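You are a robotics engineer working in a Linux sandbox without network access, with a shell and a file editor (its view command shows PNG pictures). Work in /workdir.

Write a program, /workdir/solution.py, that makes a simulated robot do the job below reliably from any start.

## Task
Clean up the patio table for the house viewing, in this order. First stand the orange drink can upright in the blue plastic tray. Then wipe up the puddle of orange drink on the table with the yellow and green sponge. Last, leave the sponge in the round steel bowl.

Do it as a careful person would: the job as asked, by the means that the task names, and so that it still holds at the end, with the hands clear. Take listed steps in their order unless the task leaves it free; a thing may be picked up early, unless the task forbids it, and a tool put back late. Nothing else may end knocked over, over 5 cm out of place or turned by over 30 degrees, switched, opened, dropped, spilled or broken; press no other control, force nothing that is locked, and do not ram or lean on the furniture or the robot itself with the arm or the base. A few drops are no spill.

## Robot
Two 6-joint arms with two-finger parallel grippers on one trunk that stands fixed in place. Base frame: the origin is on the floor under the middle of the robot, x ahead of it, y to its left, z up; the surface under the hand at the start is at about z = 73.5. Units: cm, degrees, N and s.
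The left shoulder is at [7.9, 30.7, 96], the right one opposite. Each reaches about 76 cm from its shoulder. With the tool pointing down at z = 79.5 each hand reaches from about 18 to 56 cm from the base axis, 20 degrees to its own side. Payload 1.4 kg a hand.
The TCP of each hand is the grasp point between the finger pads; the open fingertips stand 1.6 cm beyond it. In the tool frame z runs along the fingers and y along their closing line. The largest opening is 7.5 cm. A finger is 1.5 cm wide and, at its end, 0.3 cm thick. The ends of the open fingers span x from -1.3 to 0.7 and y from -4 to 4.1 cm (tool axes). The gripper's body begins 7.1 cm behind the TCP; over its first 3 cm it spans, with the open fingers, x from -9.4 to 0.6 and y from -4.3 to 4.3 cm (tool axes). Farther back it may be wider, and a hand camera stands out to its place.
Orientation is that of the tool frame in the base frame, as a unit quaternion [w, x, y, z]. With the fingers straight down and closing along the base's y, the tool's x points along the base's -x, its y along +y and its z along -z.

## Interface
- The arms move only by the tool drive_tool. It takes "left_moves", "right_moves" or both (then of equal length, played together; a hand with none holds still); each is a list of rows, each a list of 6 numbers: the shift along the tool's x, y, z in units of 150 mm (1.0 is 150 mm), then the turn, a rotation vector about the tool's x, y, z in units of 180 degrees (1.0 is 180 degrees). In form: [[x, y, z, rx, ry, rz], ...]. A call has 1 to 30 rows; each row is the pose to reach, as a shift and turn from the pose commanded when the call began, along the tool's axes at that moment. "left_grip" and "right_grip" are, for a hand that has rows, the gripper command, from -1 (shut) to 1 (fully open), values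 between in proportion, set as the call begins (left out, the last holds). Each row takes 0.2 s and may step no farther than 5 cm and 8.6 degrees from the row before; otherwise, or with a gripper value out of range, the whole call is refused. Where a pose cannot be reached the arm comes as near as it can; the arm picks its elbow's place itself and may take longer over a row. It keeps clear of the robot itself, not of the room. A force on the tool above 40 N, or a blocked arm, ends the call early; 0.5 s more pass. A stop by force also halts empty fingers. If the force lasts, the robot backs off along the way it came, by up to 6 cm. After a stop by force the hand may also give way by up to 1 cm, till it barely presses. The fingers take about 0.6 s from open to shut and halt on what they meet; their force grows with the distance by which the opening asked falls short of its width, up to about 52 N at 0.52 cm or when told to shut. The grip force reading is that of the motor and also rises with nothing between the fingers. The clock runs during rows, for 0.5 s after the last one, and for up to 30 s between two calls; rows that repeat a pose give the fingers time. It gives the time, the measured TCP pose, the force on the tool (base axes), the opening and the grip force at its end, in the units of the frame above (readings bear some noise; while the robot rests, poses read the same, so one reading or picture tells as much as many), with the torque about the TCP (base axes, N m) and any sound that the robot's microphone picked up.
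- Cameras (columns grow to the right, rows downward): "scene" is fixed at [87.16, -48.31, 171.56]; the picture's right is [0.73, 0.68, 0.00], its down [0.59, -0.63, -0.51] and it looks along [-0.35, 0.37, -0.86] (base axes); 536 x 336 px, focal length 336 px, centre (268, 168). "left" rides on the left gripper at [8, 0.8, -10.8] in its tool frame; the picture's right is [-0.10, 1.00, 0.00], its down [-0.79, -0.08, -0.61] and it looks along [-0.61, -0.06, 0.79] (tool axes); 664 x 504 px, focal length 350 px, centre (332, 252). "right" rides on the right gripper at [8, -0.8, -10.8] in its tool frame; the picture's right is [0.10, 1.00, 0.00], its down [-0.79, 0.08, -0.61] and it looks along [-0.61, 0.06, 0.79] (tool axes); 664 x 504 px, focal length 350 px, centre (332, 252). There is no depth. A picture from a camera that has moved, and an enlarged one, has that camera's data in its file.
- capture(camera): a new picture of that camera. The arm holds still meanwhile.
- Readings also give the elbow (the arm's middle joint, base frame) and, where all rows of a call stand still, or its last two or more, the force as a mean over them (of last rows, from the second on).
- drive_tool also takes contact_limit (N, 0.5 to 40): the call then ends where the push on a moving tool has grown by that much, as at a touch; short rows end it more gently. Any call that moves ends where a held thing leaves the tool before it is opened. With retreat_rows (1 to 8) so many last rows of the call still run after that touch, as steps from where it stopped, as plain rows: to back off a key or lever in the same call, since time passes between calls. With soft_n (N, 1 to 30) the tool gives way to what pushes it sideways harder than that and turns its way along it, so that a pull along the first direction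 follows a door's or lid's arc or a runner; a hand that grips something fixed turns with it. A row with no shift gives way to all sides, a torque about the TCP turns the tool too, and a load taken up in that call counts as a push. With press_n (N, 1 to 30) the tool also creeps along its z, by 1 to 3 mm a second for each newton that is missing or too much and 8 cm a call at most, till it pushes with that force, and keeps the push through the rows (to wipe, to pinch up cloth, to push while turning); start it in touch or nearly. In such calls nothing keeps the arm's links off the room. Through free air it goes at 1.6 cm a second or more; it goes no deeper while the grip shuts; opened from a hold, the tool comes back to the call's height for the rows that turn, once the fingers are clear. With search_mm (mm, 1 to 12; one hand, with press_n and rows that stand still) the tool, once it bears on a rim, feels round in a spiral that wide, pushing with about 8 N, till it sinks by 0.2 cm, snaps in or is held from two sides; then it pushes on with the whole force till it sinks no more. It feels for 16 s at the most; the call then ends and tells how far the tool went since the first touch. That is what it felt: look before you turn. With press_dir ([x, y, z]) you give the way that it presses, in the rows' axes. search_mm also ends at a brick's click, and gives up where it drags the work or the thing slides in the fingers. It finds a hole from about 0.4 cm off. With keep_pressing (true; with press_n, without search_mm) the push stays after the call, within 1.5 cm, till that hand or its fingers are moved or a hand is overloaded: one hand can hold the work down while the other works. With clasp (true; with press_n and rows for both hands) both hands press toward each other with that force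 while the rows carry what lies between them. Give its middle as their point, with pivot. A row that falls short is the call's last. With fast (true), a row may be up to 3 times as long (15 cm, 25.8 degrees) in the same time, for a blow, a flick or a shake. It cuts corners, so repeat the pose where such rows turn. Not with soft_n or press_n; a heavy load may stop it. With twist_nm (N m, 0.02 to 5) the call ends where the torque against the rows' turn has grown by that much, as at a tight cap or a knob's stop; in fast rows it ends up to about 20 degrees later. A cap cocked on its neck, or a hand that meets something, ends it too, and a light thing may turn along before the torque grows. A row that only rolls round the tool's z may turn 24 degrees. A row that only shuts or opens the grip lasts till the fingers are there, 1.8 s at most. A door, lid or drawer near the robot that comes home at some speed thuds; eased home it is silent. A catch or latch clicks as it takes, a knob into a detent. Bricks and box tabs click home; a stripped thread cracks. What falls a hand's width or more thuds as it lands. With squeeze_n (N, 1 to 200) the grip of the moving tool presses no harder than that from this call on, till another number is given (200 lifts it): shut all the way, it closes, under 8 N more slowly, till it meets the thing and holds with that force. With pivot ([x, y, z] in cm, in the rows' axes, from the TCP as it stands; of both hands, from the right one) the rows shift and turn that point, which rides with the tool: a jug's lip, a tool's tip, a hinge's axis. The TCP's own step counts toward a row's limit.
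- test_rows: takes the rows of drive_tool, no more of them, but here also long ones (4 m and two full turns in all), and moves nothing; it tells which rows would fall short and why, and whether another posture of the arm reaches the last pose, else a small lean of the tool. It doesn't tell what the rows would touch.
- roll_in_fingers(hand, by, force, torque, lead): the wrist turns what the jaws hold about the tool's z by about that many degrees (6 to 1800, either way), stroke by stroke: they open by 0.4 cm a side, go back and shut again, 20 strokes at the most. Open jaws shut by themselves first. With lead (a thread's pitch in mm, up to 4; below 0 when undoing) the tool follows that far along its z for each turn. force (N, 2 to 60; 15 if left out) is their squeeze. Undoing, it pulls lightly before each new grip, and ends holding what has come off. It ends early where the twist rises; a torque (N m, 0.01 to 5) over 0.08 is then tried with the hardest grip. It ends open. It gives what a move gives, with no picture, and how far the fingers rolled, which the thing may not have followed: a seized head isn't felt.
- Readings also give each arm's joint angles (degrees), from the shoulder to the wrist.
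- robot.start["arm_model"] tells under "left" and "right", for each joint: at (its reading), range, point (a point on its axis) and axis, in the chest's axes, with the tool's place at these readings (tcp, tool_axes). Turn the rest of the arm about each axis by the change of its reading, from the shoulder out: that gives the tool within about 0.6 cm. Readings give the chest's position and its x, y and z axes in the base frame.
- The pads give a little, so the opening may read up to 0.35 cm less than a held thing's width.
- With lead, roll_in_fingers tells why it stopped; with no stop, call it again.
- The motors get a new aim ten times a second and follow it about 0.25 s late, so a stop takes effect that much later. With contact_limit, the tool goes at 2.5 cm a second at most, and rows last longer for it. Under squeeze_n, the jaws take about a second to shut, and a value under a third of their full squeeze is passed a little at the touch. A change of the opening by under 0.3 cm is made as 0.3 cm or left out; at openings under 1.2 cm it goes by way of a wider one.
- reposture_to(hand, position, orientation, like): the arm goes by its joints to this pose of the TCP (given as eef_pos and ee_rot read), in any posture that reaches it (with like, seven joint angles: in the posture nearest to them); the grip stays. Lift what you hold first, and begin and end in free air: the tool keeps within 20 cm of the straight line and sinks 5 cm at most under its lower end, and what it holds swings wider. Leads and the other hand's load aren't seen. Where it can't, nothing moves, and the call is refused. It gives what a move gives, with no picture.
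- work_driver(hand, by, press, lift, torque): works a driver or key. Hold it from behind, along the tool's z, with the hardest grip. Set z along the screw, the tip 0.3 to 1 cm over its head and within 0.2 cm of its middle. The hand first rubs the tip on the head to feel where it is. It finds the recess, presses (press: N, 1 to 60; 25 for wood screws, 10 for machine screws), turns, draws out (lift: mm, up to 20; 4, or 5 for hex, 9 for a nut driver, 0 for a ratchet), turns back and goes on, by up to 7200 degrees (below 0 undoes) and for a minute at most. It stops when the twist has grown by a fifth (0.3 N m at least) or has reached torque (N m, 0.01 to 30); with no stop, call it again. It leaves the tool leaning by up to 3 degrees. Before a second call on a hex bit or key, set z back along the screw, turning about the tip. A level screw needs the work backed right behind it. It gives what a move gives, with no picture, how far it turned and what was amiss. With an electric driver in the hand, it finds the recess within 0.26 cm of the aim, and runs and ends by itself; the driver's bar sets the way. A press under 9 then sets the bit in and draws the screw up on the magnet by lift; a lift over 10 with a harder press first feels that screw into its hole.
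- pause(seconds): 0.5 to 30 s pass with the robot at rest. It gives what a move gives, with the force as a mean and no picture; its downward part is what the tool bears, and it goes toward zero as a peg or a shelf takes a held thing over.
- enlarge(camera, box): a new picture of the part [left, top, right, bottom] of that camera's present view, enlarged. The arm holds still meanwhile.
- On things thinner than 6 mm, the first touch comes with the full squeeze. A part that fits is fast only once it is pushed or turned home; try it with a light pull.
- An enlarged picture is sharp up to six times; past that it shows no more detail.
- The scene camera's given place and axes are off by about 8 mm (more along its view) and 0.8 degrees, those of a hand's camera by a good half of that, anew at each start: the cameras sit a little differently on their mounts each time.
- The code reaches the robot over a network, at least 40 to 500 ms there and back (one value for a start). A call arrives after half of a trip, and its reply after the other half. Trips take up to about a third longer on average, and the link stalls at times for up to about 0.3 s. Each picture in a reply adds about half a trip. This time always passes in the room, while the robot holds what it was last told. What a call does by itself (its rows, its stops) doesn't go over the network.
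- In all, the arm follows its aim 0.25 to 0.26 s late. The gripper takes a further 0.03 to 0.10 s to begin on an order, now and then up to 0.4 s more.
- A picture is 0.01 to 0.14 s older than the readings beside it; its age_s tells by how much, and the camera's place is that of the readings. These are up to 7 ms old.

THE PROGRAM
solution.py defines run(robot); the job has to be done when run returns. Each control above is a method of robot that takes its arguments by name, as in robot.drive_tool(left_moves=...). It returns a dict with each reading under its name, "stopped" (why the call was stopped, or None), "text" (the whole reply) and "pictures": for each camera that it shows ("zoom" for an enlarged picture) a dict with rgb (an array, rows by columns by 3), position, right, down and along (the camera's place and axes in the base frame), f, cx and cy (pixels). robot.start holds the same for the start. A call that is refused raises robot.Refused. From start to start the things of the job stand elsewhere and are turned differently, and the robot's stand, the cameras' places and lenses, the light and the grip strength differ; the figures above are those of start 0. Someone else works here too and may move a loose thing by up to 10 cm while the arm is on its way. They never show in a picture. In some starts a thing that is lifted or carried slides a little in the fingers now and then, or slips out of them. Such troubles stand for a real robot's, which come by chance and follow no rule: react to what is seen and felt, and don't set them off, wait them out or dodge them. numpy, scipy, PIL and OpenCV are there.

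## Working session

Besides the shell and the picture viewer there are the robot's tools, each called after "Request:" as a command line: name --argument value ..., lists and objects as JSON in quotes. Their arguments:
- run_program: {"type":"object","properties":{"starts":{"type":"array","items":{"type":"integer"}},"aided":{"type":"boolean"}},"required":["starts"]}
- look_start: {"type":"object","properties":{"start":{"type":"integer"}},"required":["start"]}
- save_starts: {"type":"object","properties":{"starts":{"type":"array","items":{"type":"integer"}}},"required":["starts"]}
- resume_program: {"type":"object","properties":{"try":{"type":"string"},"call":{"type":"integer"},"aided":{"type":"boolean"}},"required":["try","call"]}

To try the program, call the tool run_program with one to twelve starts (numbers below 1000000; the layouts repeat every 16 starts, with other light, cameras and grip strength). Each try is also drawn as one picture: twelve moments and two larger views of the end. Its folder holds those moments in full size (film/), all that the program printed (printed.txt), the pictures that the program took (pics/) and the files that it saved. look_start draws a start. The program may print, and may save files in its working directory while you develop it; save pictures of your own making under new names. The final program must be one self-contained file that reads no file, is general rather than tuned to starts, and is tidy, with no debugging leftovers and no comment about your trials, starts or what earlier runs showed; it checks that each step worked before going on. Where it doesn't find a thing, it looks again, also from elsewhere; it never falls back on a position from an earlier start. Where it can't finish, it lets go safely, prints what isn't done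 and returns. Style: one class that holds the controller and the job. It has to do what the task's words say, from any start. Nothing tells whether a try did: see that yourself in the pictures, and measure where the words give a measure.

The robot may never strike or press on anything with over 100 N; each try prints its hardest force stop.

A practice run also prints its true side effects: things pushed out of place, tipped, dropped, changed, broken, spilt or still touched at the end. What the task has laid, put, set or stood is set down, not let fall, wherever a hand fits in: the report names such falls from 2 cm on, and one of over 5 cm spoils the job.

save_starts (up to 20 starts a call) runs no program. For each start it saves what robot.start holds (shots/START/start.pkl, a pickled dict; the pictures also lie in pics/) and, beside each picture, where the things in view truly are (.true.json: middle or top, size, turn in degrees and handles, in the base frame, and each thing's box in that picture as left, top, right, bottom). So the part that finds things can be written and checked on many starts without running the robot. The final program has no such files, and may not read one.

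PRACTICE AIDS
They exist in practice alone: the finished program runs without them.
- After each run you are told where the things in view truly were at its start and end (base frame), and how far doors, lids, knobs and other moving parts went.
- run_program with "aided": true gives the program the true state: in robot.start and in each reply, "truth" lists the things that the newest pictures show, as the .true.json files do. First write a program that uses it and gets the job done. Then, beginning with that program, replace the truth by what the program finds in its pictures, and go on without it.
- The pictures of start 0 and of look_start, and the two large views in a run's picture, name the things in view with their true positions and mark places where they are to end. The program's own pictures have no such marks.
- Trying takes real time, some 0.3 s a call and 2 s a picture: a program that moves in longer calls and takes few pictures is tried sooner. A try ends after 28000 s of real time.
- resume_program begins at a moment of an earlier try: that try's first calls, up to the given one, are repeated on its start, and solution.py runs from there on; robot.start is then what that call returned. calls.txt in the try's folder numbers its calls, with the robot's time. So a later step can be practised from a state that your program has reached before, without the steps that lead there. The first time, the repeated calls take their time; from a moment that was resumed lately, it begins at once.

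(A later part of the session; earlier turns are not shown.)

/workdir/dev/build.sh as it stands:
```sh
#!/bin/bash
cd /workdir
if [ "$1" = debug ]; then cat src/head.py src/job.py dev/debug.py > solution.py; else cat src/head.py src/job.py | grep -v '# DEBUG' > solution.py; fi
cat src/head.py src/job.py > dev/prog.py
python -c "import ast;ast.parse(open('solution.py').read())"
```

```bash
cd /workdir && sed -n 1,360p src/job.py
```

```text
# ---------------------------------------------------------------- the job

HANDS = ("left", "right")
SIDES = {"left": 1, "right": -1}
OTHER = {"left": "right", "right": "left"}
SWERVES = (0, 15, -15, 30, -30, 45, -45, 60, -60, 75, -75)
WIPING_FORCE, DRAGGING_FORCE = 4.5, 4.0
BEAM = hull_of(np.array([[-10.0, -45], [16.5, -45], [16.5, 45], [-10, 45]]))


class TableClearer:
    """The controller and the job. A step that goes wrong raises RuntimeError and is tried again from a fresh look."""

    def __init__(self, robot):
        self.robot, self.reading = robot, robot.start
        self.state, self.cov = np.zeros(len(FIRST_SPREAD)), np.diag(FIRST_SPREAD ** 2)
        self.known, self.puddle, self.arms = set(), None, {}
        for hand in HANDS:
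            tcp, rot = self.measured(hand)
            view = make_view(robot.start["pictures"][hand], hand)
            self.arms[hand] = SimpleNamespace(held=None, lens=rot.T @ (view.origin - tcp), lens_axes=view.axes @ rot,
                                              offsets=[], looked_from=joints(hand, tcp, rot))
            self.resync(hand)

    # ------------------------------------------------------------ moving

    def measured(self, hand):
        w, x, y, z = self.reading[hand + "_ee_rot"]
        return np.array(self.reading[hand + "_eef_pos"], float), Rotation.from_quat([x, y, z, w]).as_matrix()

    def truly(self, hand, tcp, rot):
        """Where the tool is when it reads this pose."""
        error = self.state[SLOTS[hand]]
        return tcp + rot @ error[3:6], rot @ turn(error[:3])

    def tool(self, hand):
        return self.truly(hand, *self.measured(hand))

    def angles_for(self, hand, tcp, rot):
        """The joint readings at which the tool truly has this pose."""
        error = self.state[SLOTS[hand]]
        rot = rot @ turn(-error[:3])
        return joints(hand, tcp - rot @ error[3:6], rot)

    def resync(self, hand):
        """Take the measured pose for the commanded one, as the robot does after a stop."""
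        arm = self.arms[hand]
        arm.command = self.measured(hand)
        arm.aim, arm.lead, arm.trim, arm.force = joints(hand, *arm.command), np.zeros(6), np.zeros(6), np.zeros(3)
        arm.adrift = True

    def send(self, hand, poses, **options):
        """Command a run of poses, in as many rows and calls as it takes."""
        arm, steps = self.arms[hand], []
        for (start, start_rot), (end, end_rot) in zip([arm.command, *poses], poses):
            swing = turn_between(start_rot, end_rot)
            count = math.ceil(max(np.linalg.norm(end - start) / 4.8, np.linalg.norm(swing) / 8.2, 0.01))
            steps += [(start + (end - start) * (i + 1) / count, start_rot @ turn(swing * (i + 1) / count)) for i in range(count)]
        for first in range(0, len(steps), 30):
            (origin, axes), chunk = arm.command, steps[first:first + 30]
            rows = [np.r_[axes.T @ (tcp - origin) / 15, turn_between(axes, rot) / 180].tolist() for tcp, rot in chunk]
            self.reading = self.robot.drive_tool(**{hand + "_moves": rows}, **options)
            arm.command = chunk[-1]
            if self.reading["stopped"] or "out of reach" in self.reading["text"]:
                self.resync(hand)
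                raise RuntimeError(f"the {hand} arm stopped: {self.reading['stopped'] or 'it cannot get there'}")
            if arm.held and not self.gripping(hand):
                raise RuntimeError(f"the {arm.held.kind} slipped from the fingers")

    def follow(self, hand, path, push=(0, 0, 0)):
        """Follow a path of joint angles, commanding ahead by the joints' friction, the load and the wanted push."""
        arm, poses = self.arms[hand], []
        force = np.array(push, float) + (arm.held.weight if arm.held else 0) * UP
        for angles in path:
            arm.lead = np.clip(arm.lead + 2 * (angles - arm.aim), -FRICTION, FRICTION)
            arm.force = arm.force + np.clip(force - arm.force, -1.5, 1.5)
            arm.aim = angles
            command = angles + arm.lead + arm.trim + flex(hand, angles, arm.force)
            poses.append(arm_pose(hand, np.clip(command, *JOINT_LIMITS))[:2])
        self.send(hand, poses)

    def aimed(self, hand):
        return self.truly(hand, *arm_pose(hand, self.arms[hand].aim)[:2])

    def slide(self, hand, tcp, rot, pace=1.5, push=(0, 0, 0)):
        """Move in a straight line."""
        start, start_rot = self.aimed(hand)
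        swing = turn_between(start_rot, rot)
        shares = eased(max(np.linalg.norm(tcp - start), 2 * pace * np.any(push)), np.linalg.norm(swing), pace)
        self.follow(hand, [self.angles_for(hand, start + share * (tcp - start), start_rot @ turn(share * swing)) for share in shares], push)

    def travel(self, hand, tcp, rot, pace=3.3):
        """Swing the arm to a pose, rising over whatever is in the way."""
        arm = self.arms[hand]
        start, goal = arm.aim, self.angles_for(hand, tcp, rot)
        way = [self.truly(hand, *arm_pose(hand, start + share * (goal - start))[:2]) for share in np.linspace(0, 1, 41)]
        marks = np.r_[0, np.cumsum([np.linalg.norm(b[0] - a[0]) + 0.2 * np.linalg.norm(turn_between(a[1], b[1])) for a, b in zip(way, way[1:])])]
        obstacles = self.obstacles()
        lifts = np.array([self.intrusion(*pose, obstacles, arm.held, margin=2.2 if arm.held else 1.6) for pose in way])
        lifts = np.maximum((lifts - 0.7 * abs(marks - marks[:, None])).max(1), 0)
        way = [way[0], *((place + lift * UP, axes) for (place, axes), lift in zip(way, lifts)), way[-1]]
        steps = [max(np.linalg.norm(b[0] - a[0]), np.linalg.norm(turn_between(a[1], b[1])) / 2.2) + 1e-6 for a, b in zip(way, way[1:])]
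        marks, angles = np.r_[0, np.cumsum(steps)], np.array([self.angles_for(hand, *pose) for pose in way])
        stops = marks[-1] * eased(marks[-1], 0, pace)
        self.follow(hand, np.array([np.interp(stops, marks, joint) for joint in angles.T]).T)

    def settle(self, hand, within=0.4):
        """Trim the command till the tool, hanging free, is where it is aimed."""
        arm = self.arms[hand]
        for _ in range(3):
            (tcp, rot), (goal, goal_rot, _) = self.measured(hand), arm_pose(hand, arm.aim)
            if np.linalg.norm(goal - tcp) < within and np.linalg.norm(turn_between(rot, goal_rot)) < 4 * within:
                return
            error = arm.aim - joints(hand, tcp, rot)
            arm.lead = np.clip(arm.lead + 1.5 * error, -FRICTION, FRICTION)
            arm.trim = np.clip(arm.trim + 0.7 * error, -3, 3)
            self.follow(hand, [arm.aim])

    def set_fingers(self, hand, width, squeeze=None):
        options = {hand + "_grip": width / 3.75 - 1, **({"squeeze_n": squeeze} if squeeze else {})}
        self.send(hand, [self.arms[hand].command], **options)

    def gripping(self, hand):
        return self.reading[hand + "_grip_width"] > 2.0 and self.reading[hand + "_grasp_force"] > 1.0

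    def take(self, hand, kind, squeeze, widths, **grasp):
        """Shut the fingers on a thing, check the grip and note how the thing sits in the hand."""
        self.set_fingers(hand, 0, squeeze)
        self.send(hand, [self.arms[hand].command] * 2)
        if not (self.gripping(hand) and widths[0] < self.reading[hand + "_grip_width"] < widths[1]):
            raise RuntimeError(f"the fingers missed the {kind}")
        tcp, rot = self.tool(hand)
        points = (placed(SHAPES[kind][0], self.place(kind)) - tcp) @ rot
        self.arms[hand].held = SimpleNamespace(kind=kind, points=points, height=tcp[2] - TABLE, origin=(tcp, rot),
                                               weight=CAN_WEIGHT * (kind == "can"), **grasp)
        self.known.discard(kind)

    def set_down(self, hand, tcp, rot):
        """Lower the held thing to a pose and on till it rests. Tells how far above the pose it came to rest."""
        weight = self.arms[hand].held.weight
        self.slide(hand, tcp + 1.2 * UP, rot)
        for depth in (0.5, 1.5, 2.5, 3.5):
            before = self.tool(hand)[0][2]
            self.slide(hand, tcp - 0.3 * depth * UP, rot, pace=0.6, push=-min(weight + 1, depth + weight / 2) * UP)
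            if depth > 0.5 and before - self.tool(hand)[0][2] < 0.25:
                break
        return self.tool(hand)[0][2] - tcp[2]

    def let_go(self, hand):
        """Relax the arm where it stands, so that it doesn't spring, and open the fingers."""
        arm = self.arms[hand]
        arm.held, arm.aim, arm.lead, arm.force = None, joints(hand, *self.measured(hand)), np.zeros(6), np.zeros(3)
        self.follow(hand, [arm.aim] * 2)
        self.set_fingers(hand, 7.5)

    def rest(self, hand, swing=-20, pitch=0, reach=22):
        """Hold the hand high near its own shoulder, swung inward by swing."""
        arm, yaw = self.arms[hand], -SIDES[hand] * swing
        tcp, rot = BASES[hand] + reach * heading(yaw) + (2 + pitch / 5) * UP, tool_axes(yaw, pitch)
        angles = joints(hand, tcp, rot)
        arm.trim = np.zeros(6)
        if abs(angles - arm.aim).max() > 1:
            self.travel(hand, *self.truly(hand, tcp, rot))
        if arm.adrift and not arm.held:
            self.reading = self.robot.reposture_to(hand=hand, position=tcp.tolist(), orientation=np.roll(Rotation.from_matrix(rot).as_quat(), 1).tolist())
            arm.command, arm.aim, arm.lead, arm.adrift = (tcp, rot), angles, np.zeros(6), False

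    # ------------------------------------------------------------ room to move

    def place(self, kind):
        return self.state[SLOTS[kind]]

    def obstacles(self, but=()):
        """Upright prisms (footprint, top) round the things on the table and the robot's own beam."""
        things = [placed(SHAPES[kind][0], self.place(kind)) for kind in self.known if kind not in but]
        return [(hull_of(points[:, :2]), points[:, 2].max()) for points in things] + [(BEAM, 83.0)]

    @staticmethod
    def intrusion(tcp, rot, obstacles, held=None, margin=1.0, fingers=True):
        """By how much the hand, with what it holds, would have to rise to clear the obstacles by margin."""
        balls = [BODY_BALLS, *[FINGER_BALLS] * fingers]
        if held:
            balls.append(np.c_[held.points[::2], np.zeros(len(held.points[::2]))])
        balls = np.vstack(balls)
        centres, radii = tcp + balls[:, :3] @ rot.T, balls[:, 3] + margin
        lift = (TABLE + radii - centres[:, 2])[:len(BODY_BALLS)].max()
        for footprint, top in obstacles:
            gap = np.maximum(outside(footprint, centres[:, :2]), 0)
            near = gap < radii
            if near.any():
                lift = max(lift, (top + np.sqrt(radii[near] ** 2 - gap[near] ** 2) - centres[near, 2]).max())
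        return lift

    def reaches(self, hand, tcp, rot):
        angles = self.angles_for(hand, tcp, rot)
        in_limits = (angles > JOINT_LIMITS[0] + JOINT_RESERVE).all() and (angles < JOINT_LIMITS[1] - JOINT_RESERVE).all()
        return in_limits and np.linalg.norm((tcp + rot @ BODY_BALLS[-1, :3] - BASES[hand])[:2]) > 11.5

    def fits(self, hand, tcp, rot, obstacles, **options):
        return self.reaches(hand, tcp, rot) and self.intrusion(tcp, rot, obstacles, **options) <= 0

    # ------------------------------------------------------------ looking

    def view(self, camera, around=None):
        """A new picture, enlarged round some points if they are given, with the arms and their loads masked out."""
        if around is None:
            view = make_view(self.robot.capture(camera=camera)["pictures"][camera], camera)
        else:
            whole = make_view(self.robot.start["pictures"][camera], camera)
            pixels, size = project(corrected(whole, self.state), around), np.array(whole.hidden.shape[::-1])
            half = size * min(0.5, max(0.1, (np.ptp(pixels, axis=0) / size).max() / 2))
            middle = np.clip((pixels.min(0) + pixels.max(0)) / 2, half, size - half)
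            box = np.r_[middle - half, middle + half].round().astype(int).tolist()
            view = make_view(self.robot.enlarge(camera=camera, box=box)["pictures"]["zoom"], camera)
        if camera in HANDS:
            self.mount(view)
        seen = corrected(view, self.state)
        for hand, arm in self.arms.items():
            tcp, rot = self.tool(hand)
            if arm.held:
                view.hidden |= stencil(view, project(seen, tcp + 1.2 * arm.held.points @ rot.T), 3)
            if hand != camera:
                links = [BASES[hand] - 14 * UP, *arm_pose(hand, joints(hand, *self.measured(hand)))[2], tcp + rot @ [-2, 0, -3.5]]
                ball = lathed((3.8, -3.8), (5.4, 0), (3.8, 3.8))
                for a, b in [*zip(links, links[1:]), (links[-1], tcp + rot @ [4, 0, -11])]:
                    if min((a - seen.origin) @ seen.axes[2], (b - seen.origin) @ seen.axes[2]) > 7:
                        view.hidden |= stencil(view, project(seen, np.vstack([a + ball, b + ball])))
        view.notes = []  # DEBUG
        return view

    def mount(self, view):
        """Tie a hand camera's view to its tool, calibrated on the open fingers, and mask the gripper."""
        arm, width = self.arms[view.camera], self.reading[view.camera + "_grip_width"]
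        view.frame = view.axes.T @ arm.lens_axes
        view.pivot = view.origin - view.frame @ arm.lens
        if width > 7.4 and len(arm.offsets) < 5:
            arm.offsets.append(mount_offset(view))
        if arm.offsets:
            view.origin = view.origin + view.frame @ np.median(arm.offsets, axis=0)
        for part in gripper_parts(width):
            view.hidden |= stencil(view, project(view, view.pivot + part @ view.frame.T), 6)
        angles, slot = joints(view.camera, view.pivot, view.frame), SLOTS[view.camera]
        self.cov[slot, slot] += POSTURE_SPREAD ** 2 * min(1.5, np.linalg.norm(angles - arm.looked_from) / 50)
        arm.looked_from = angles

    def look(self, camera, kinds=tuple(SHAPES), around=None):
        """Take a picture and bring the things' places up to date. The view returned lists what it showed."""
        view = self.view(camera, around)
        view.found = set()
        for kind in kinds:
            if any(arm.held and arm.held.kind == kind for arm in self.arms.values()):
                continue
            slot = SLOTS[kind]
            self.cov[slot, slot] += np.array([0.1, 0.1, 0.3]) ** 2
            match = sighting(view, kind, self.state, self.cov, kind in self.known)
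            if match:
                if match.moved:
                    self.state, self.cov = loosened(self.state, self.cov, kind, match.state[slot])
                self.state, self.cov = adjust(self.state, self.cov, view, match.edges, match.state, (4, 2, 1.5))
                self.known.add(kind)
                view.found.add(kind)
        return view

    def overviews(self):
        """Cameras in turn, each moved to where it sees a new part of the table."""
        yield "scene"
        for swing, pitch, reach in ((22, 20, 30), (35, 0, 24), (0, 25, 34), (48, 25, 36), (20, 30, 46), (-15, 10, 28)):
            for hand in HANDS:
                if not self.arms[hand].held:
                    self.rest(hand, swing, pitch, reach)
                    yield hand
                    if swing > 25:
                        self.rest(hand)

    def find(self, *kinds):
        """Look for things afresh, from one place after another, till each has been seen."""
        missing = set(kinds)
        for count, camera in enumerate(self.overviews()):
            if count == 3:
                self.known -= missing
            missing -= self.look(camera).found
            if not missing:
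                return
        raise RuntimeError(f"cannot find the {' or the '.join(sorted(missing))}")

    def wet_spots(self, view, middle, reach):
        """Orange patches on the table in a view, the can and the sponge apart, and the points that it could see."""
        seen = corrected(view, self.state)
        for kind in self.known:
            seen.hidden = seen.hidden | stencil(view, outline_of(view, kind, 0, self.state), 3)
        return wet_patches(seen, middle, reach)

    def note_puddle(self, view):
        """Keep the fullest sight of the puddle so far."""
        for patch in self.wet_spots(view, [58, 0], 42)[0]:
            compact = len(patch) / 16 > 0.6 * area(hull_of(patch[:, :2])) and np.ptp(patch, axis=0).max() < 25
            if compact and len(patch) > (200 if self.puddle is None else 0.85 * len(self.puddle)):
                self.puddle = patch

    def survey(self):
        for hand in HANDS:
            self.rest(hand)
        for count, camera in enumerate(self.overviews()):
            view = self.look(camera)
            if "can" in self.known:
                self.note_puddle(view)
            if count >= 2 and len(self.known) == len(SHAPES) and self.puddle is not None:
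                return

    def close_in(self, hand, kind, pose_for):
        """Go to the pose that pose_for gives and look, till the thing is where that pose took it to be."""
        for _ in range(4):
            expected = self.place(kind).copy()
            self.travel(hand, *pose_for())
            self.settle(hand)
            if kind not in self.look(hand, [kind]).found:
                raise RuntimeError(f"the {kind} is not where it was")
            if np.linalg.norm((self.place(kind) - expected) * [1, 1, 0.1 * (kind == "sponge")]) < 1.5:
                return
        raise RuntimeError(f"the {kind} does not hold still in the pictures")

    def vantage(self, hand, kind, pitch, back, up):
        """A pose from which a hand's camera has a thing before the fingertips."""
        middle, obstacles = placed(np.zeros(3), self.place(kind)), self.obstacles()
        for more, swerve in itertools.product(range(0, 25, 4), SWERVES):
            yaw = bearing(hand, middle) + swerve
            pose = middle - (back + more / 2) * heading(yaw) + up * UP, tool_axes(yaw, pitch + more)
            if self.fits(hand, *pose, obstacles, held=self.arms[hand].held, margin=2):
                return pose
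        raise RuntimeError(f"the {kind} is out of reach")

    # ------------------------------------------------------------ the can

    def can_grasp(self, hand, pitch):
        """The grasp on the standing can at this pitch that swerves least, as (swerve, tcp, axes), or None."""
        middle, obstacles = placed(np.zeros(3), self.place("can")), self.obstacles(but=["can"])
        height = max(7.6, 3.25 - tool_axes(0, pitch)[2] @ BODY_BALLS[-1, :3])
        for swerve in SWERVES:
            tcp, rot = middle + height * UP, tool_axes(bearing(hand, middle) + swerve, pitch)
            if all(self.fits(hand, tcp + shift, rot, obstacles, margin=1.2) for shift in (0, -6.5 * rot[:, 2], 4 * UP)):
                return abs(swerve), tcp, rot
        return None

    def can_landing(self, hand, pitch, height):
        """The pose that stands the can most safely in the tray, as (cost, tcp, axes), or None."""
        obstacles = self.obstacles(but=["can"])
        choices = itertools.product((0, 1.5, -1.5, 3, -3, 4.2, -4.2, 5, -5), (0, 0.7, -0.7, 1.4, -1.4, 2, -2), (0, 4, 8), SWERVES[:5])
        costed = [((length / 3.5) ** 4 + (width / 1.1) ** 2 + abs(length) / 20 + tilt / 3 + abs(swerve) / 30, length, width, tilt, swerve)
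                  for length, width, tilt, swerve in choices]
        for cost, length, width, tilt, swerve in sorted(costed):
            foot = placed(np.array([length, width, TRAY_FLOOR]), self.place("tray"))
            yaw, lean = bearing(hand, foot) + swerve, math.radians(tilt)
            tcp = foot + (height * math.cos(lean) + 2.7 * math.sin(lean)) * UP - height * math.sin(lean) * heading(yaw)
            if np.linalg.norm((tcp - BASES[hand])[:2]) > 77:
                continue
            rot = tool_axes(yaw, pitch + tilt)
            if self.fits(hand, tcp, rot, obstacles, margin=0.8) and self.reaches(hand, tcp + 8 * UP, rot):
                return cost, tcp, rot
```

```bash
cd /workdir && sed -n 361,720p src/job.py
```

```text
        return None

    def plan_can(self):
        """The hand and the pitch that serve both for taking the can and for standing it in the tray."""
        best = (math.inf, None, None)
        for pitch, hand in itertools.product(range(40, 85, 5), HANDS):
            grasp = (pitch - 40) / 12 < best[0] and self.can_grasp(hand, pitch)
            landing = grasp and self.can_landing(hand, pitch, grasp[1][2] - TABLE)
            if landing:
                best = min(best, ((pitch - 40) / 12 + grasp[0] / 25 + landing[0], hand, pitch))
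        if best[1] is None:
            raise RuntimeError("no arm reaches both the can and the tray")
        return best[1:]

    def pick_can(self):
        hand, pitch = self.plan_can()
        self.rest(OTHER[hand], 10, 20, 28)
        before = self.place("can").copy()
        self.travel(hand, *self.vantage(hand, "can", 30, 8, 17))
        if "can" not in self.look(hand).found:
            raise RuntimeError("the can is not where it was")
        chosen, pitch = self.plan_can()
        if chosen != hand and np.linalg.norm((self.place("can") - before)[:2]) > 3:
            raise RuntimeError("the can has been moved")

        def grasp(back):
            found = self.can_grasp(hand, pitch)
            if not found:
                raise RuntimeError("the can has no room round it")
            return found[1] - back * found[2][:, 2], found[2]

        self.close_in(hand, "can", lambda: grasp(6.5))
        self.slide(hand, *grasp(5))
        self.settle(hand)
        self.slide(hand, *grasp(0), pace=1.0)
        self.settle(hand, 0.6)
        self.take(hand, "can", 35, (6.2, 7.0), pitch=pitch)
        tcp, rot = self.aimed(hand)
        self.slide(hand, tcp + 3 * UP, rot, pace=0.8)
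        return hand

    def check_from_afar(self, hand, kind):
        """See with the other cameras whether a thing is still where it was."""
        return any(kind in self.look(camera, [kind]).found for camera in ("scene", OTHER[hand]))

    def stand_can_in_tray(self):
        hand = self.holder("can")
        if not hand:
            self.require("tray", "can")
            if self.can_is_in_tray():
                return
            hand = self.pick_can()
        held = self.arms[hand].held
        for _ in range(3):
            expected, landing = self.place("tray").copy(), self.can_landing(hand, held.pitch, held.height)
            if not landing:
                raise RuntimeError("the tray is out of reach")
            self.travel(hand, landing[1] + 8 * UP, landing[2], pace=2.2)
            self.settle(hand, 0.7)
            self.check_from_afar(hand, "tray")
            if np.linalg.norm((self.place("tray") - expected) * [1, 1, 0.1]) < 1.5:
                break
        if self.set_down(hand, *landing[1:]) > 3.5:
            raise RuntimeError("the can came down on the tray's rim")
        self.let_go(hand)
        tcp, rot = self.aimed(hand)
        self.state, self.cov = loosened(self.state, self.cov, "can", [*tcp[:2], 0])
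        self.cov[SLOTS["can"], SLOTS["can"]] = 1.0
        self.known.add("can")
        self.slide(hand, tcp - 7 * rot[:, 2] + UP, rot)
        self.travel(hand, *self.vantage(hand, "can", 30, 10, 20))
        if "can" not in self.look(hand).found:
            self.rest(hand)
            self.find("can")
        if not self.can_is_in_tray():
            raise RuntimeError("the can does not stand in the tray")

    def can_is_in_tray(self):
        return outside(hull_of(placed(slab(18, 12, 1, 0), self.place("tray"))[:, :2]), self.place("can")[:2]) < 0

    # ------------------------------------------------------------ the sponge

    @staticmethod
    def sponge_height(pitch):
        return 1.1 + 1.6 * math.cos(math.radians(pitch))

    def sponge_grasp(self, hand, pitch, pose):
        """The grasp across the sponge's width at this pitch, as (tcp, axes), or None."""
        tcp, obstacles = placed(self.sponge_height(pitch) * UP, pose), self.obstacles(but=["sponge"])
        radial = bearing(hand, tcp)
        swerve = (pose[2] - radial + 90) % 180 - 90
        for yaw in (radial + swerve, radial + swerve - math.copysign(180, swerve)):
            rot = tool_axes(yaw, pitch)
            if all(self.fits(hand, tcp - back * rot[:, 2], rot, obstacles) for back in (0, 9)):
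                return tcp, rot
        return None

    def sponge_drag(self, hand, pitch):
        """The shortest pull with the fingertips that brings the sponge within grasp, as (start, end, axes), or None."""
        pose, obstacles = self.place("sponge"), self.obstacles(but=["sponge"])
        top, radial = placed(3.0 * UP, pose), bearing(hand, pose)
        for length, swerve in itertools.product(range(6, 31, 3), SWERVES):
            shift = -length * heading(radial + swerve)
            swept = np.vstack([placed(SHAPES["sponge"][0][:20], pose + share * shift) for share in np.linspace(0.2, 1, 6)])
            if any(outside(footprint, swept[:, :2]).min() < 1 for footprint, _ in obstacles):
                continue
            if not all(self.sponge_grasp(hand, pitch, pose + shift * share) for share in (1, 1 - 2.5 / length)):
                continue
            for lean, roll in itertools.product(range(20, 70, 5), (0, 45, -45, 85, -85)):
                rot = tool_axes(radial, lean, roll)
                start = top - 1.0 * heading(radial) - 1.7 * rot[:, 2]
                if all(self.fits(hand, start + share * shift - 0.5 * UP, rot, obstacles) for share in np.linspace(0, 1, 5)):
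                    return start, start + shift, rot
        return None

    def strokes(self, hand, pitch, spots):
        """Overlapping sideways strokes over the spots, as (share covered, axes, ends of each stroke)."""
        obstacles, height = self.obstacles(but=["sponge"]), self.sponge_height(pitch)
        sponge = SimpleNamespace(points=(SHAPES["sponge"][0] - height * UP) @ tool_axes(0, pitch))
        best = (0, None, [])
        for swerve in SWERVES:
            yaw = bearing(hand, spots.mean(0)) + swerve
            forward, sideways, rot = heading(yaw), heading(yaw + 90), tool_axes(yaw, pitch)
            u, v = spots @ forward, spots @ sideways
            spare = max(0, np.ptp(u) - 5)
            covered, ends = np.zeros(len(spots), bool), []
            for lane in (u.min() + u.max()) / 2 + np.linspace(-spare / 2, spare / 2, 1 + math.ceil(spare / 4)):
                under = abs(u - lane) < 4
                if not under.any():
                    continue
                marks = np.arange(v[under].min() - 2, v[under].max() + 2.5)
                stops = [lane * forward + mark * sideways + (TABLE + height) * UP for mark in marks]
                free = [self.fits(hand, stop, rot, obstacles, held=sponge, margin=0.8) for stop in stops]
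                run = max((list(group) for ok, group in itertools.groupby(range(len(free)), free.__getitem__) if ok), key=len, default=[])
                if len(run) >= 3:
                    covered |= under & (v > marks[run[0]] - 2) & (v < marks[run[-1]] + 2)
                    ends.append((stops[run[0]], stops[run[-1]]))
            if covered.mean() > best[0]:
                best = covered.mean(), rot, ends
            if covered.all():
                break
        return best

    def bowl_landing(self, hand, pitch):
        """The pose that lays the sponge, held at this pitch, in the bowl, as (tilt, tcp, axes), or None."""
        middle, others, everything = placed(np.zeros(3), self.place("bowl")), self.obstacles(["bowl", "sponge"]), self.obstacles(["sponge"])
        for tilt, short, swerve in itertools.product((0, -8, 8, -16, 16, 24, 32), (0, 1), SWERVES):
            yaw = bearing(hand, middle) + swerve
            height = BOWL_FLOOR + self.sponge_height(pitch) + 4 * abs(math.sin(math.radians(tilt)))
            tcp, rot = middle - short * heading(yaw) + height * UP, tool_axes(yaw, pitch + tilt)
            clear = self.fits(hand, tcp, rot, others) and self.intrusion(tcp, rot, everything, margin=0.5, fingers=False) <= 0
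            if clear and self.reaches(hand, tcp + 8 * UP, rot):
                return abs(tilt), tcp, rot
        return None

    def plan_sponge(self, spots):
        """The hand and the pitch that serve best for taking the sponge, wiping the spots and reaching the bowl."""
        best = (math.inf, None, None)
        for pitch, hand in itertools.product(range(10, 55, 5), HANDS):
            cost = pitch / 20
            if cost < best[0]:
                landing = self.bowl_landing(hand, pitch)
                cost += landing[0] / 16 if landing else 6
            if cost < best[0] and not self.sponge_grasp(hand, pitch, self.place("sponge")):
                drag = self.sponge_drag(hand, pitch)
                cost += 1.5 + np.linalg.norm(drag[1] - drag[0]) / 15 if drag else math.inf
            if cost < best[0] and spots is not None:
                cost += 40 * (1 - self.strokes(hand, pitch, spots)[0])
            if cost < best[0]:
                best = cost, hand, pitch
        if best[1] is None:
            raise RuntimeError("no arm reaches the sponge")
        return best[1:]

    def drag_sponge(self, hand, pitch):
        drag = self.sponge_drag(hand, pitch)
        if not drag:
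            raise RuntimeError("the sponge cannot be drawn nearer")
        start, end, rot = drag
        self.set_fingers(hand, 1.5)
        self.travel(hand, start + 4 * UP, rot)
        self.settle(hand)
        self.slide(hand, start, rot, pace=1.0)
        self.slide(hand, start - 0.5 * UP, rot, push=-DRAGGING_FORCE * UP)
        self.slide(hand, end - 0.5 * UP, rot, push=DRAGGING_FORCE * (0.5 * (end - start) / np.linalg.norm(end - start) - UP))
        self.slide(hand, end + 5 * UP, rot)
        self.set_fingers(hand, 7.5)
        self.state[SLOTS["sponge"][:2]] += (end - start)[:2]
        self.cov[SLOTS["sponge"], SLOTS["sponge"]] += np.array([4, 4, 30]) ** 2

    def pick_sponge(self, spots):
        self.require("sponge", "bowl")
        hand, pitch = self.plan_sponge(spots)
        self.rest(OTHER[hand], 10, 20, 28)
        for _ in range(4):
            self.travel(hand, *self.vantage(hand, "sponge", 15, 8, 18))
            view = self.look(hand)
            if "sponge" not in view.found:
                raise RuntimeError("the sponge is not where it was")
            if self.sponge_grasp(hand, pitch, self.place("sponge")):
                break
            self.drag_sponge(hand, pitch)

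        def grasp(back):
            found = self.sponge_grasp(hand, pitch, self.place("sponge"))
            if not found:
                raise RuntimeError("the sponge is out of reach")
            return found[0] - back * found[1][:, 2], found[1]

        self.close_in(hand, "sponge", lambda: grasp(9))
        self.slide(hand, *grasp(4.5))
        self.settle(hand)
        self.slide(hand, *grasp(0), pace=1.0)
        self.settle(hand)
        self.take(hand, "sponge", 8, (3.0, 6.6), pitch=pitch)
        tcp, rot = self.aimed(hand)
        self.slide(hand, tcp + 3 * UP, rot)
        return hand

    def wipe(self, hand, spots):
        _, rot, strokes = self.strokes(hand, self.arms[hand].held.pitch, spots)
        if not strokes:
            raise RuntimeError("the puddle is out of reach")
        self.travel(hand, strokes[0][0] + 3 * UP, rot)
        self.settle(hand, 0.6)
        self.slide(hand, strokes[0][0], rot, pace=1.0)
        at = strokes[0][0]
        for stop in [stop for first, last in strokes for stop in (first, last, first)]:
            way = (stop - at) / max(np.linalg.norm(stop - at), 1)
            self.slide(hand, stop - 0.4 * UP, rot, push=WIPING_FORCE * (0.5 * way - UP))
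            at = stop
        self.slide(hand, at + 4 * UP, rot)

    def remains(self, hand):
        """The wet spots left where the puddle was, as the cameras see them with the wiping hand drawn back."""
        middle, outline = self.puddle.mean(0), hull_of(self.puddle[:, :2])
        self.rest(hand, -10, self.arms[hand].held.pitch, 30)
        spots, unseen = [], self.puddle
        for count, camera in enumerate(self.overviews()):
            view = self.look(camera, ["tray", "bowl"], middle + ring(16, 0) if camera == "scene" else None)
            patches, shown = self.wet_spots(view, middle, 16)
            spots += [patch for patch in patches if outside(outline, patch[:, :2]).min() < 4]
            if len(shown) and len(unseen):
                unseen = unseen[cKDTree(shown).query(unseen)[0] > 0.5]
            if count >= 1 and len(unseen) < 0.02 * len(self.puddle):
                break
        return np.vstack(spots) if spots else None

    def wipe_puddle(self):
        if self.puddle is None:
            self.survey()
        if self.puddle is None:
            raise RuntimeError("cannot find the puddle")
        spots = self.puddle
        hand = self.holder("sponge") or self.pick_sponge(spots)
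        for _ in range(4):
            self.wipe(hand, spots)
            spots = self.remains(hand)
            if spots is None:
                return
        raise RuntimeError("some of the puddle is left")

    def leave_sponge_in_bowl(self):
        hand = self.holder("sponge") or self.pick_sponge(None)
        held = self.arms[hand].held
        self.require("bowl")
        for _ in range(3):
            expected, landing = self.place("bowl").copy(), self.bowl_landing(hand, held.pitch)
            if not landing:
                raise RuntimeError("the bowl is out of reach")
            self.travel(hand, landing[1] + 8 * UP, landing[2], pace=2.5)
            self.settle(hand, 0.5)
            self.check_from_afar(hand, "bowl")
            if np.linalg.norm((self.place("bowl") - expected)[:2]) < 1.2:
                break
        if self.set_down(hand, *landing[1:]) > 2.5:
            raise RuntimeError("the sponge came down on the bowl's rim")
        self.let_go(hand)
        tcp, rot = self.aimed(hand)
        self.slide(hand, tcp - 2 * rot[:, 2] + 6 * UP, rot)
        self.travel(hand, *self.vantage(hand, "bowl", 5, 4, 22))
        view = corrected(self.look(hand, ["bowl"]), self.state)
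        spots = on_plane(view, np.argwhere(colour_mask(view, "sponge", True))[:, ::-1] + 0.5, TABLE + BOWL_FLOOR + 3)
        away = np.linalg.norm(spots[:, :2] - self.place("bowl")[:2], axis=1)
        if (away < 7).sum() * (np.linalg.norm(view.origin - tcp) / view.f) ** 2 < 15:
            raise RuntimeError("the sponge is not in the bowl")

    # ------------------------------------------------------------ the whole

    def holder(self, kind):
        return next((hand for hand, arm in self.arms.items() if arm.held and arm.held.kind == kind), None)

    def require(self, *kinds):
        if not self.known >= set(kinds):
            self.find(*(set(kinds) - self.known))

    def recover(self):
        """After a mishap: back off, keeping what is still held, and look at the table again."""
        for hand, arm in self.arms.items():
            if not (arm.held and self.gripping(hand)):
                if arm.held or self.reading[hand + "_grip_width"] < 7.3:
                    self.let_go(hand)
            tcp, rot = self.aimed(hand)
            if tcp[2] < TABLE + 16:
                self.slide(hand, tcp + (7 * UP if arm.held else 2 * UP - 7 * rot[:, 2]), rot)
            if not arm.held:
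                self.rest(hand)
        for camera in itertools.islice(self.overviews(), 3):
            self.look(camera)

    def attempt(self, action):
        try:
            action()
            return True
        except (RuntimeError, self.robot.Refused) as mishap:
            print(f"{action.__name__.replace('_', ' ')}: {mishap}")
            return False

    def put_back(self):
        """Set down whatever is still held where it was taken from."""
        for hand, arm in self.arms.items():
            if arm.held:
                tcp, rot = arm.held.origin
                self.travel(hand, tcp + 4 * UP, rot, pace=2.2)
                self.set_down(hand, tcp, rot)
                self.let_go(hand)
                self.slide(hand, tcp - 7 * rot[:, 2] + UP, rot)

    def withdraw(self):
        for hand in HANDS:
            self.rest(hand)

    def run(self):
        self.attempt(self.survey)
        steps = [self.stand_can_in_tray, self.wipe_puddle, self.leave_sponge_in_bowl]
        while steps:
            for _ in range(5):
                if self.attempt(steps[0]):
                    break
                self.attempt(self.recover)
            else:
                print("Not done: " + ", ".join(step.__name__.replace("_", " ") for step in steps) + ".")
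                self.attempt(self.put_back)
                break
            steps.pop(0)
        self.attempt(self.withdraw)


def run(robot):
    TableClearer(robot).run()
```

```bash
cd /workdir && dev/build.sh debug
```

```text
(no output)
```

Request:
run_program --starts '[0]' --aided true

```text
start 0: the program ran to its end; ended at 104 s after 60 calls; force stops 0; side effects: cold can tipped; sponge was laid on the spill, not wiped over it; drink can was let fall 3 cm into its place; picture: runs/012_start0/film.png
truly, at the start (base frame, cm): drink can middle [62.2, 8.8, 79.3], turned 50.0 degrees; blue plastic tray middle [80.5, -25.0, 76.2], turned -132.0 degrees; sponge middle [47.9, -29.6, 75.1]; dog bowl middle [35.6, -10.4, 76.2], turned -129.0 degrees
truly, at the end (base frame, cm): drink can middle [80.7, 2.4, 76.8], turned 105.0 degrees; blue plastic tray middle [80.5, -25.0, 76.2], turned -132.0 degrees; sponge middle [47.9, -29.6, 75.1]; dog bowl middle [35.6, -10.4, 76.2], turned -129.0 degrees
truly, parts that move: drink can ring pull turns from 0 (shut) to 100 (open) degrees: -0 at the start, -0 to -0 on the way, -0 at the end
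stand can in tray: the right arm stopped: stopped in row 12 (right hand): the held thing left the tool; the commanded pose is now the measured one
stand can in tray: no arm reaches both the can and the tray
stand can in tray: no arm reaches both the can and the tray
stand can in tray: no arm reaches both the can and the tray
stand can in tray: no arm reaches both the can and the tray
Not done: stand can in tray, wipe puddle, leave sponge in bowl.
```

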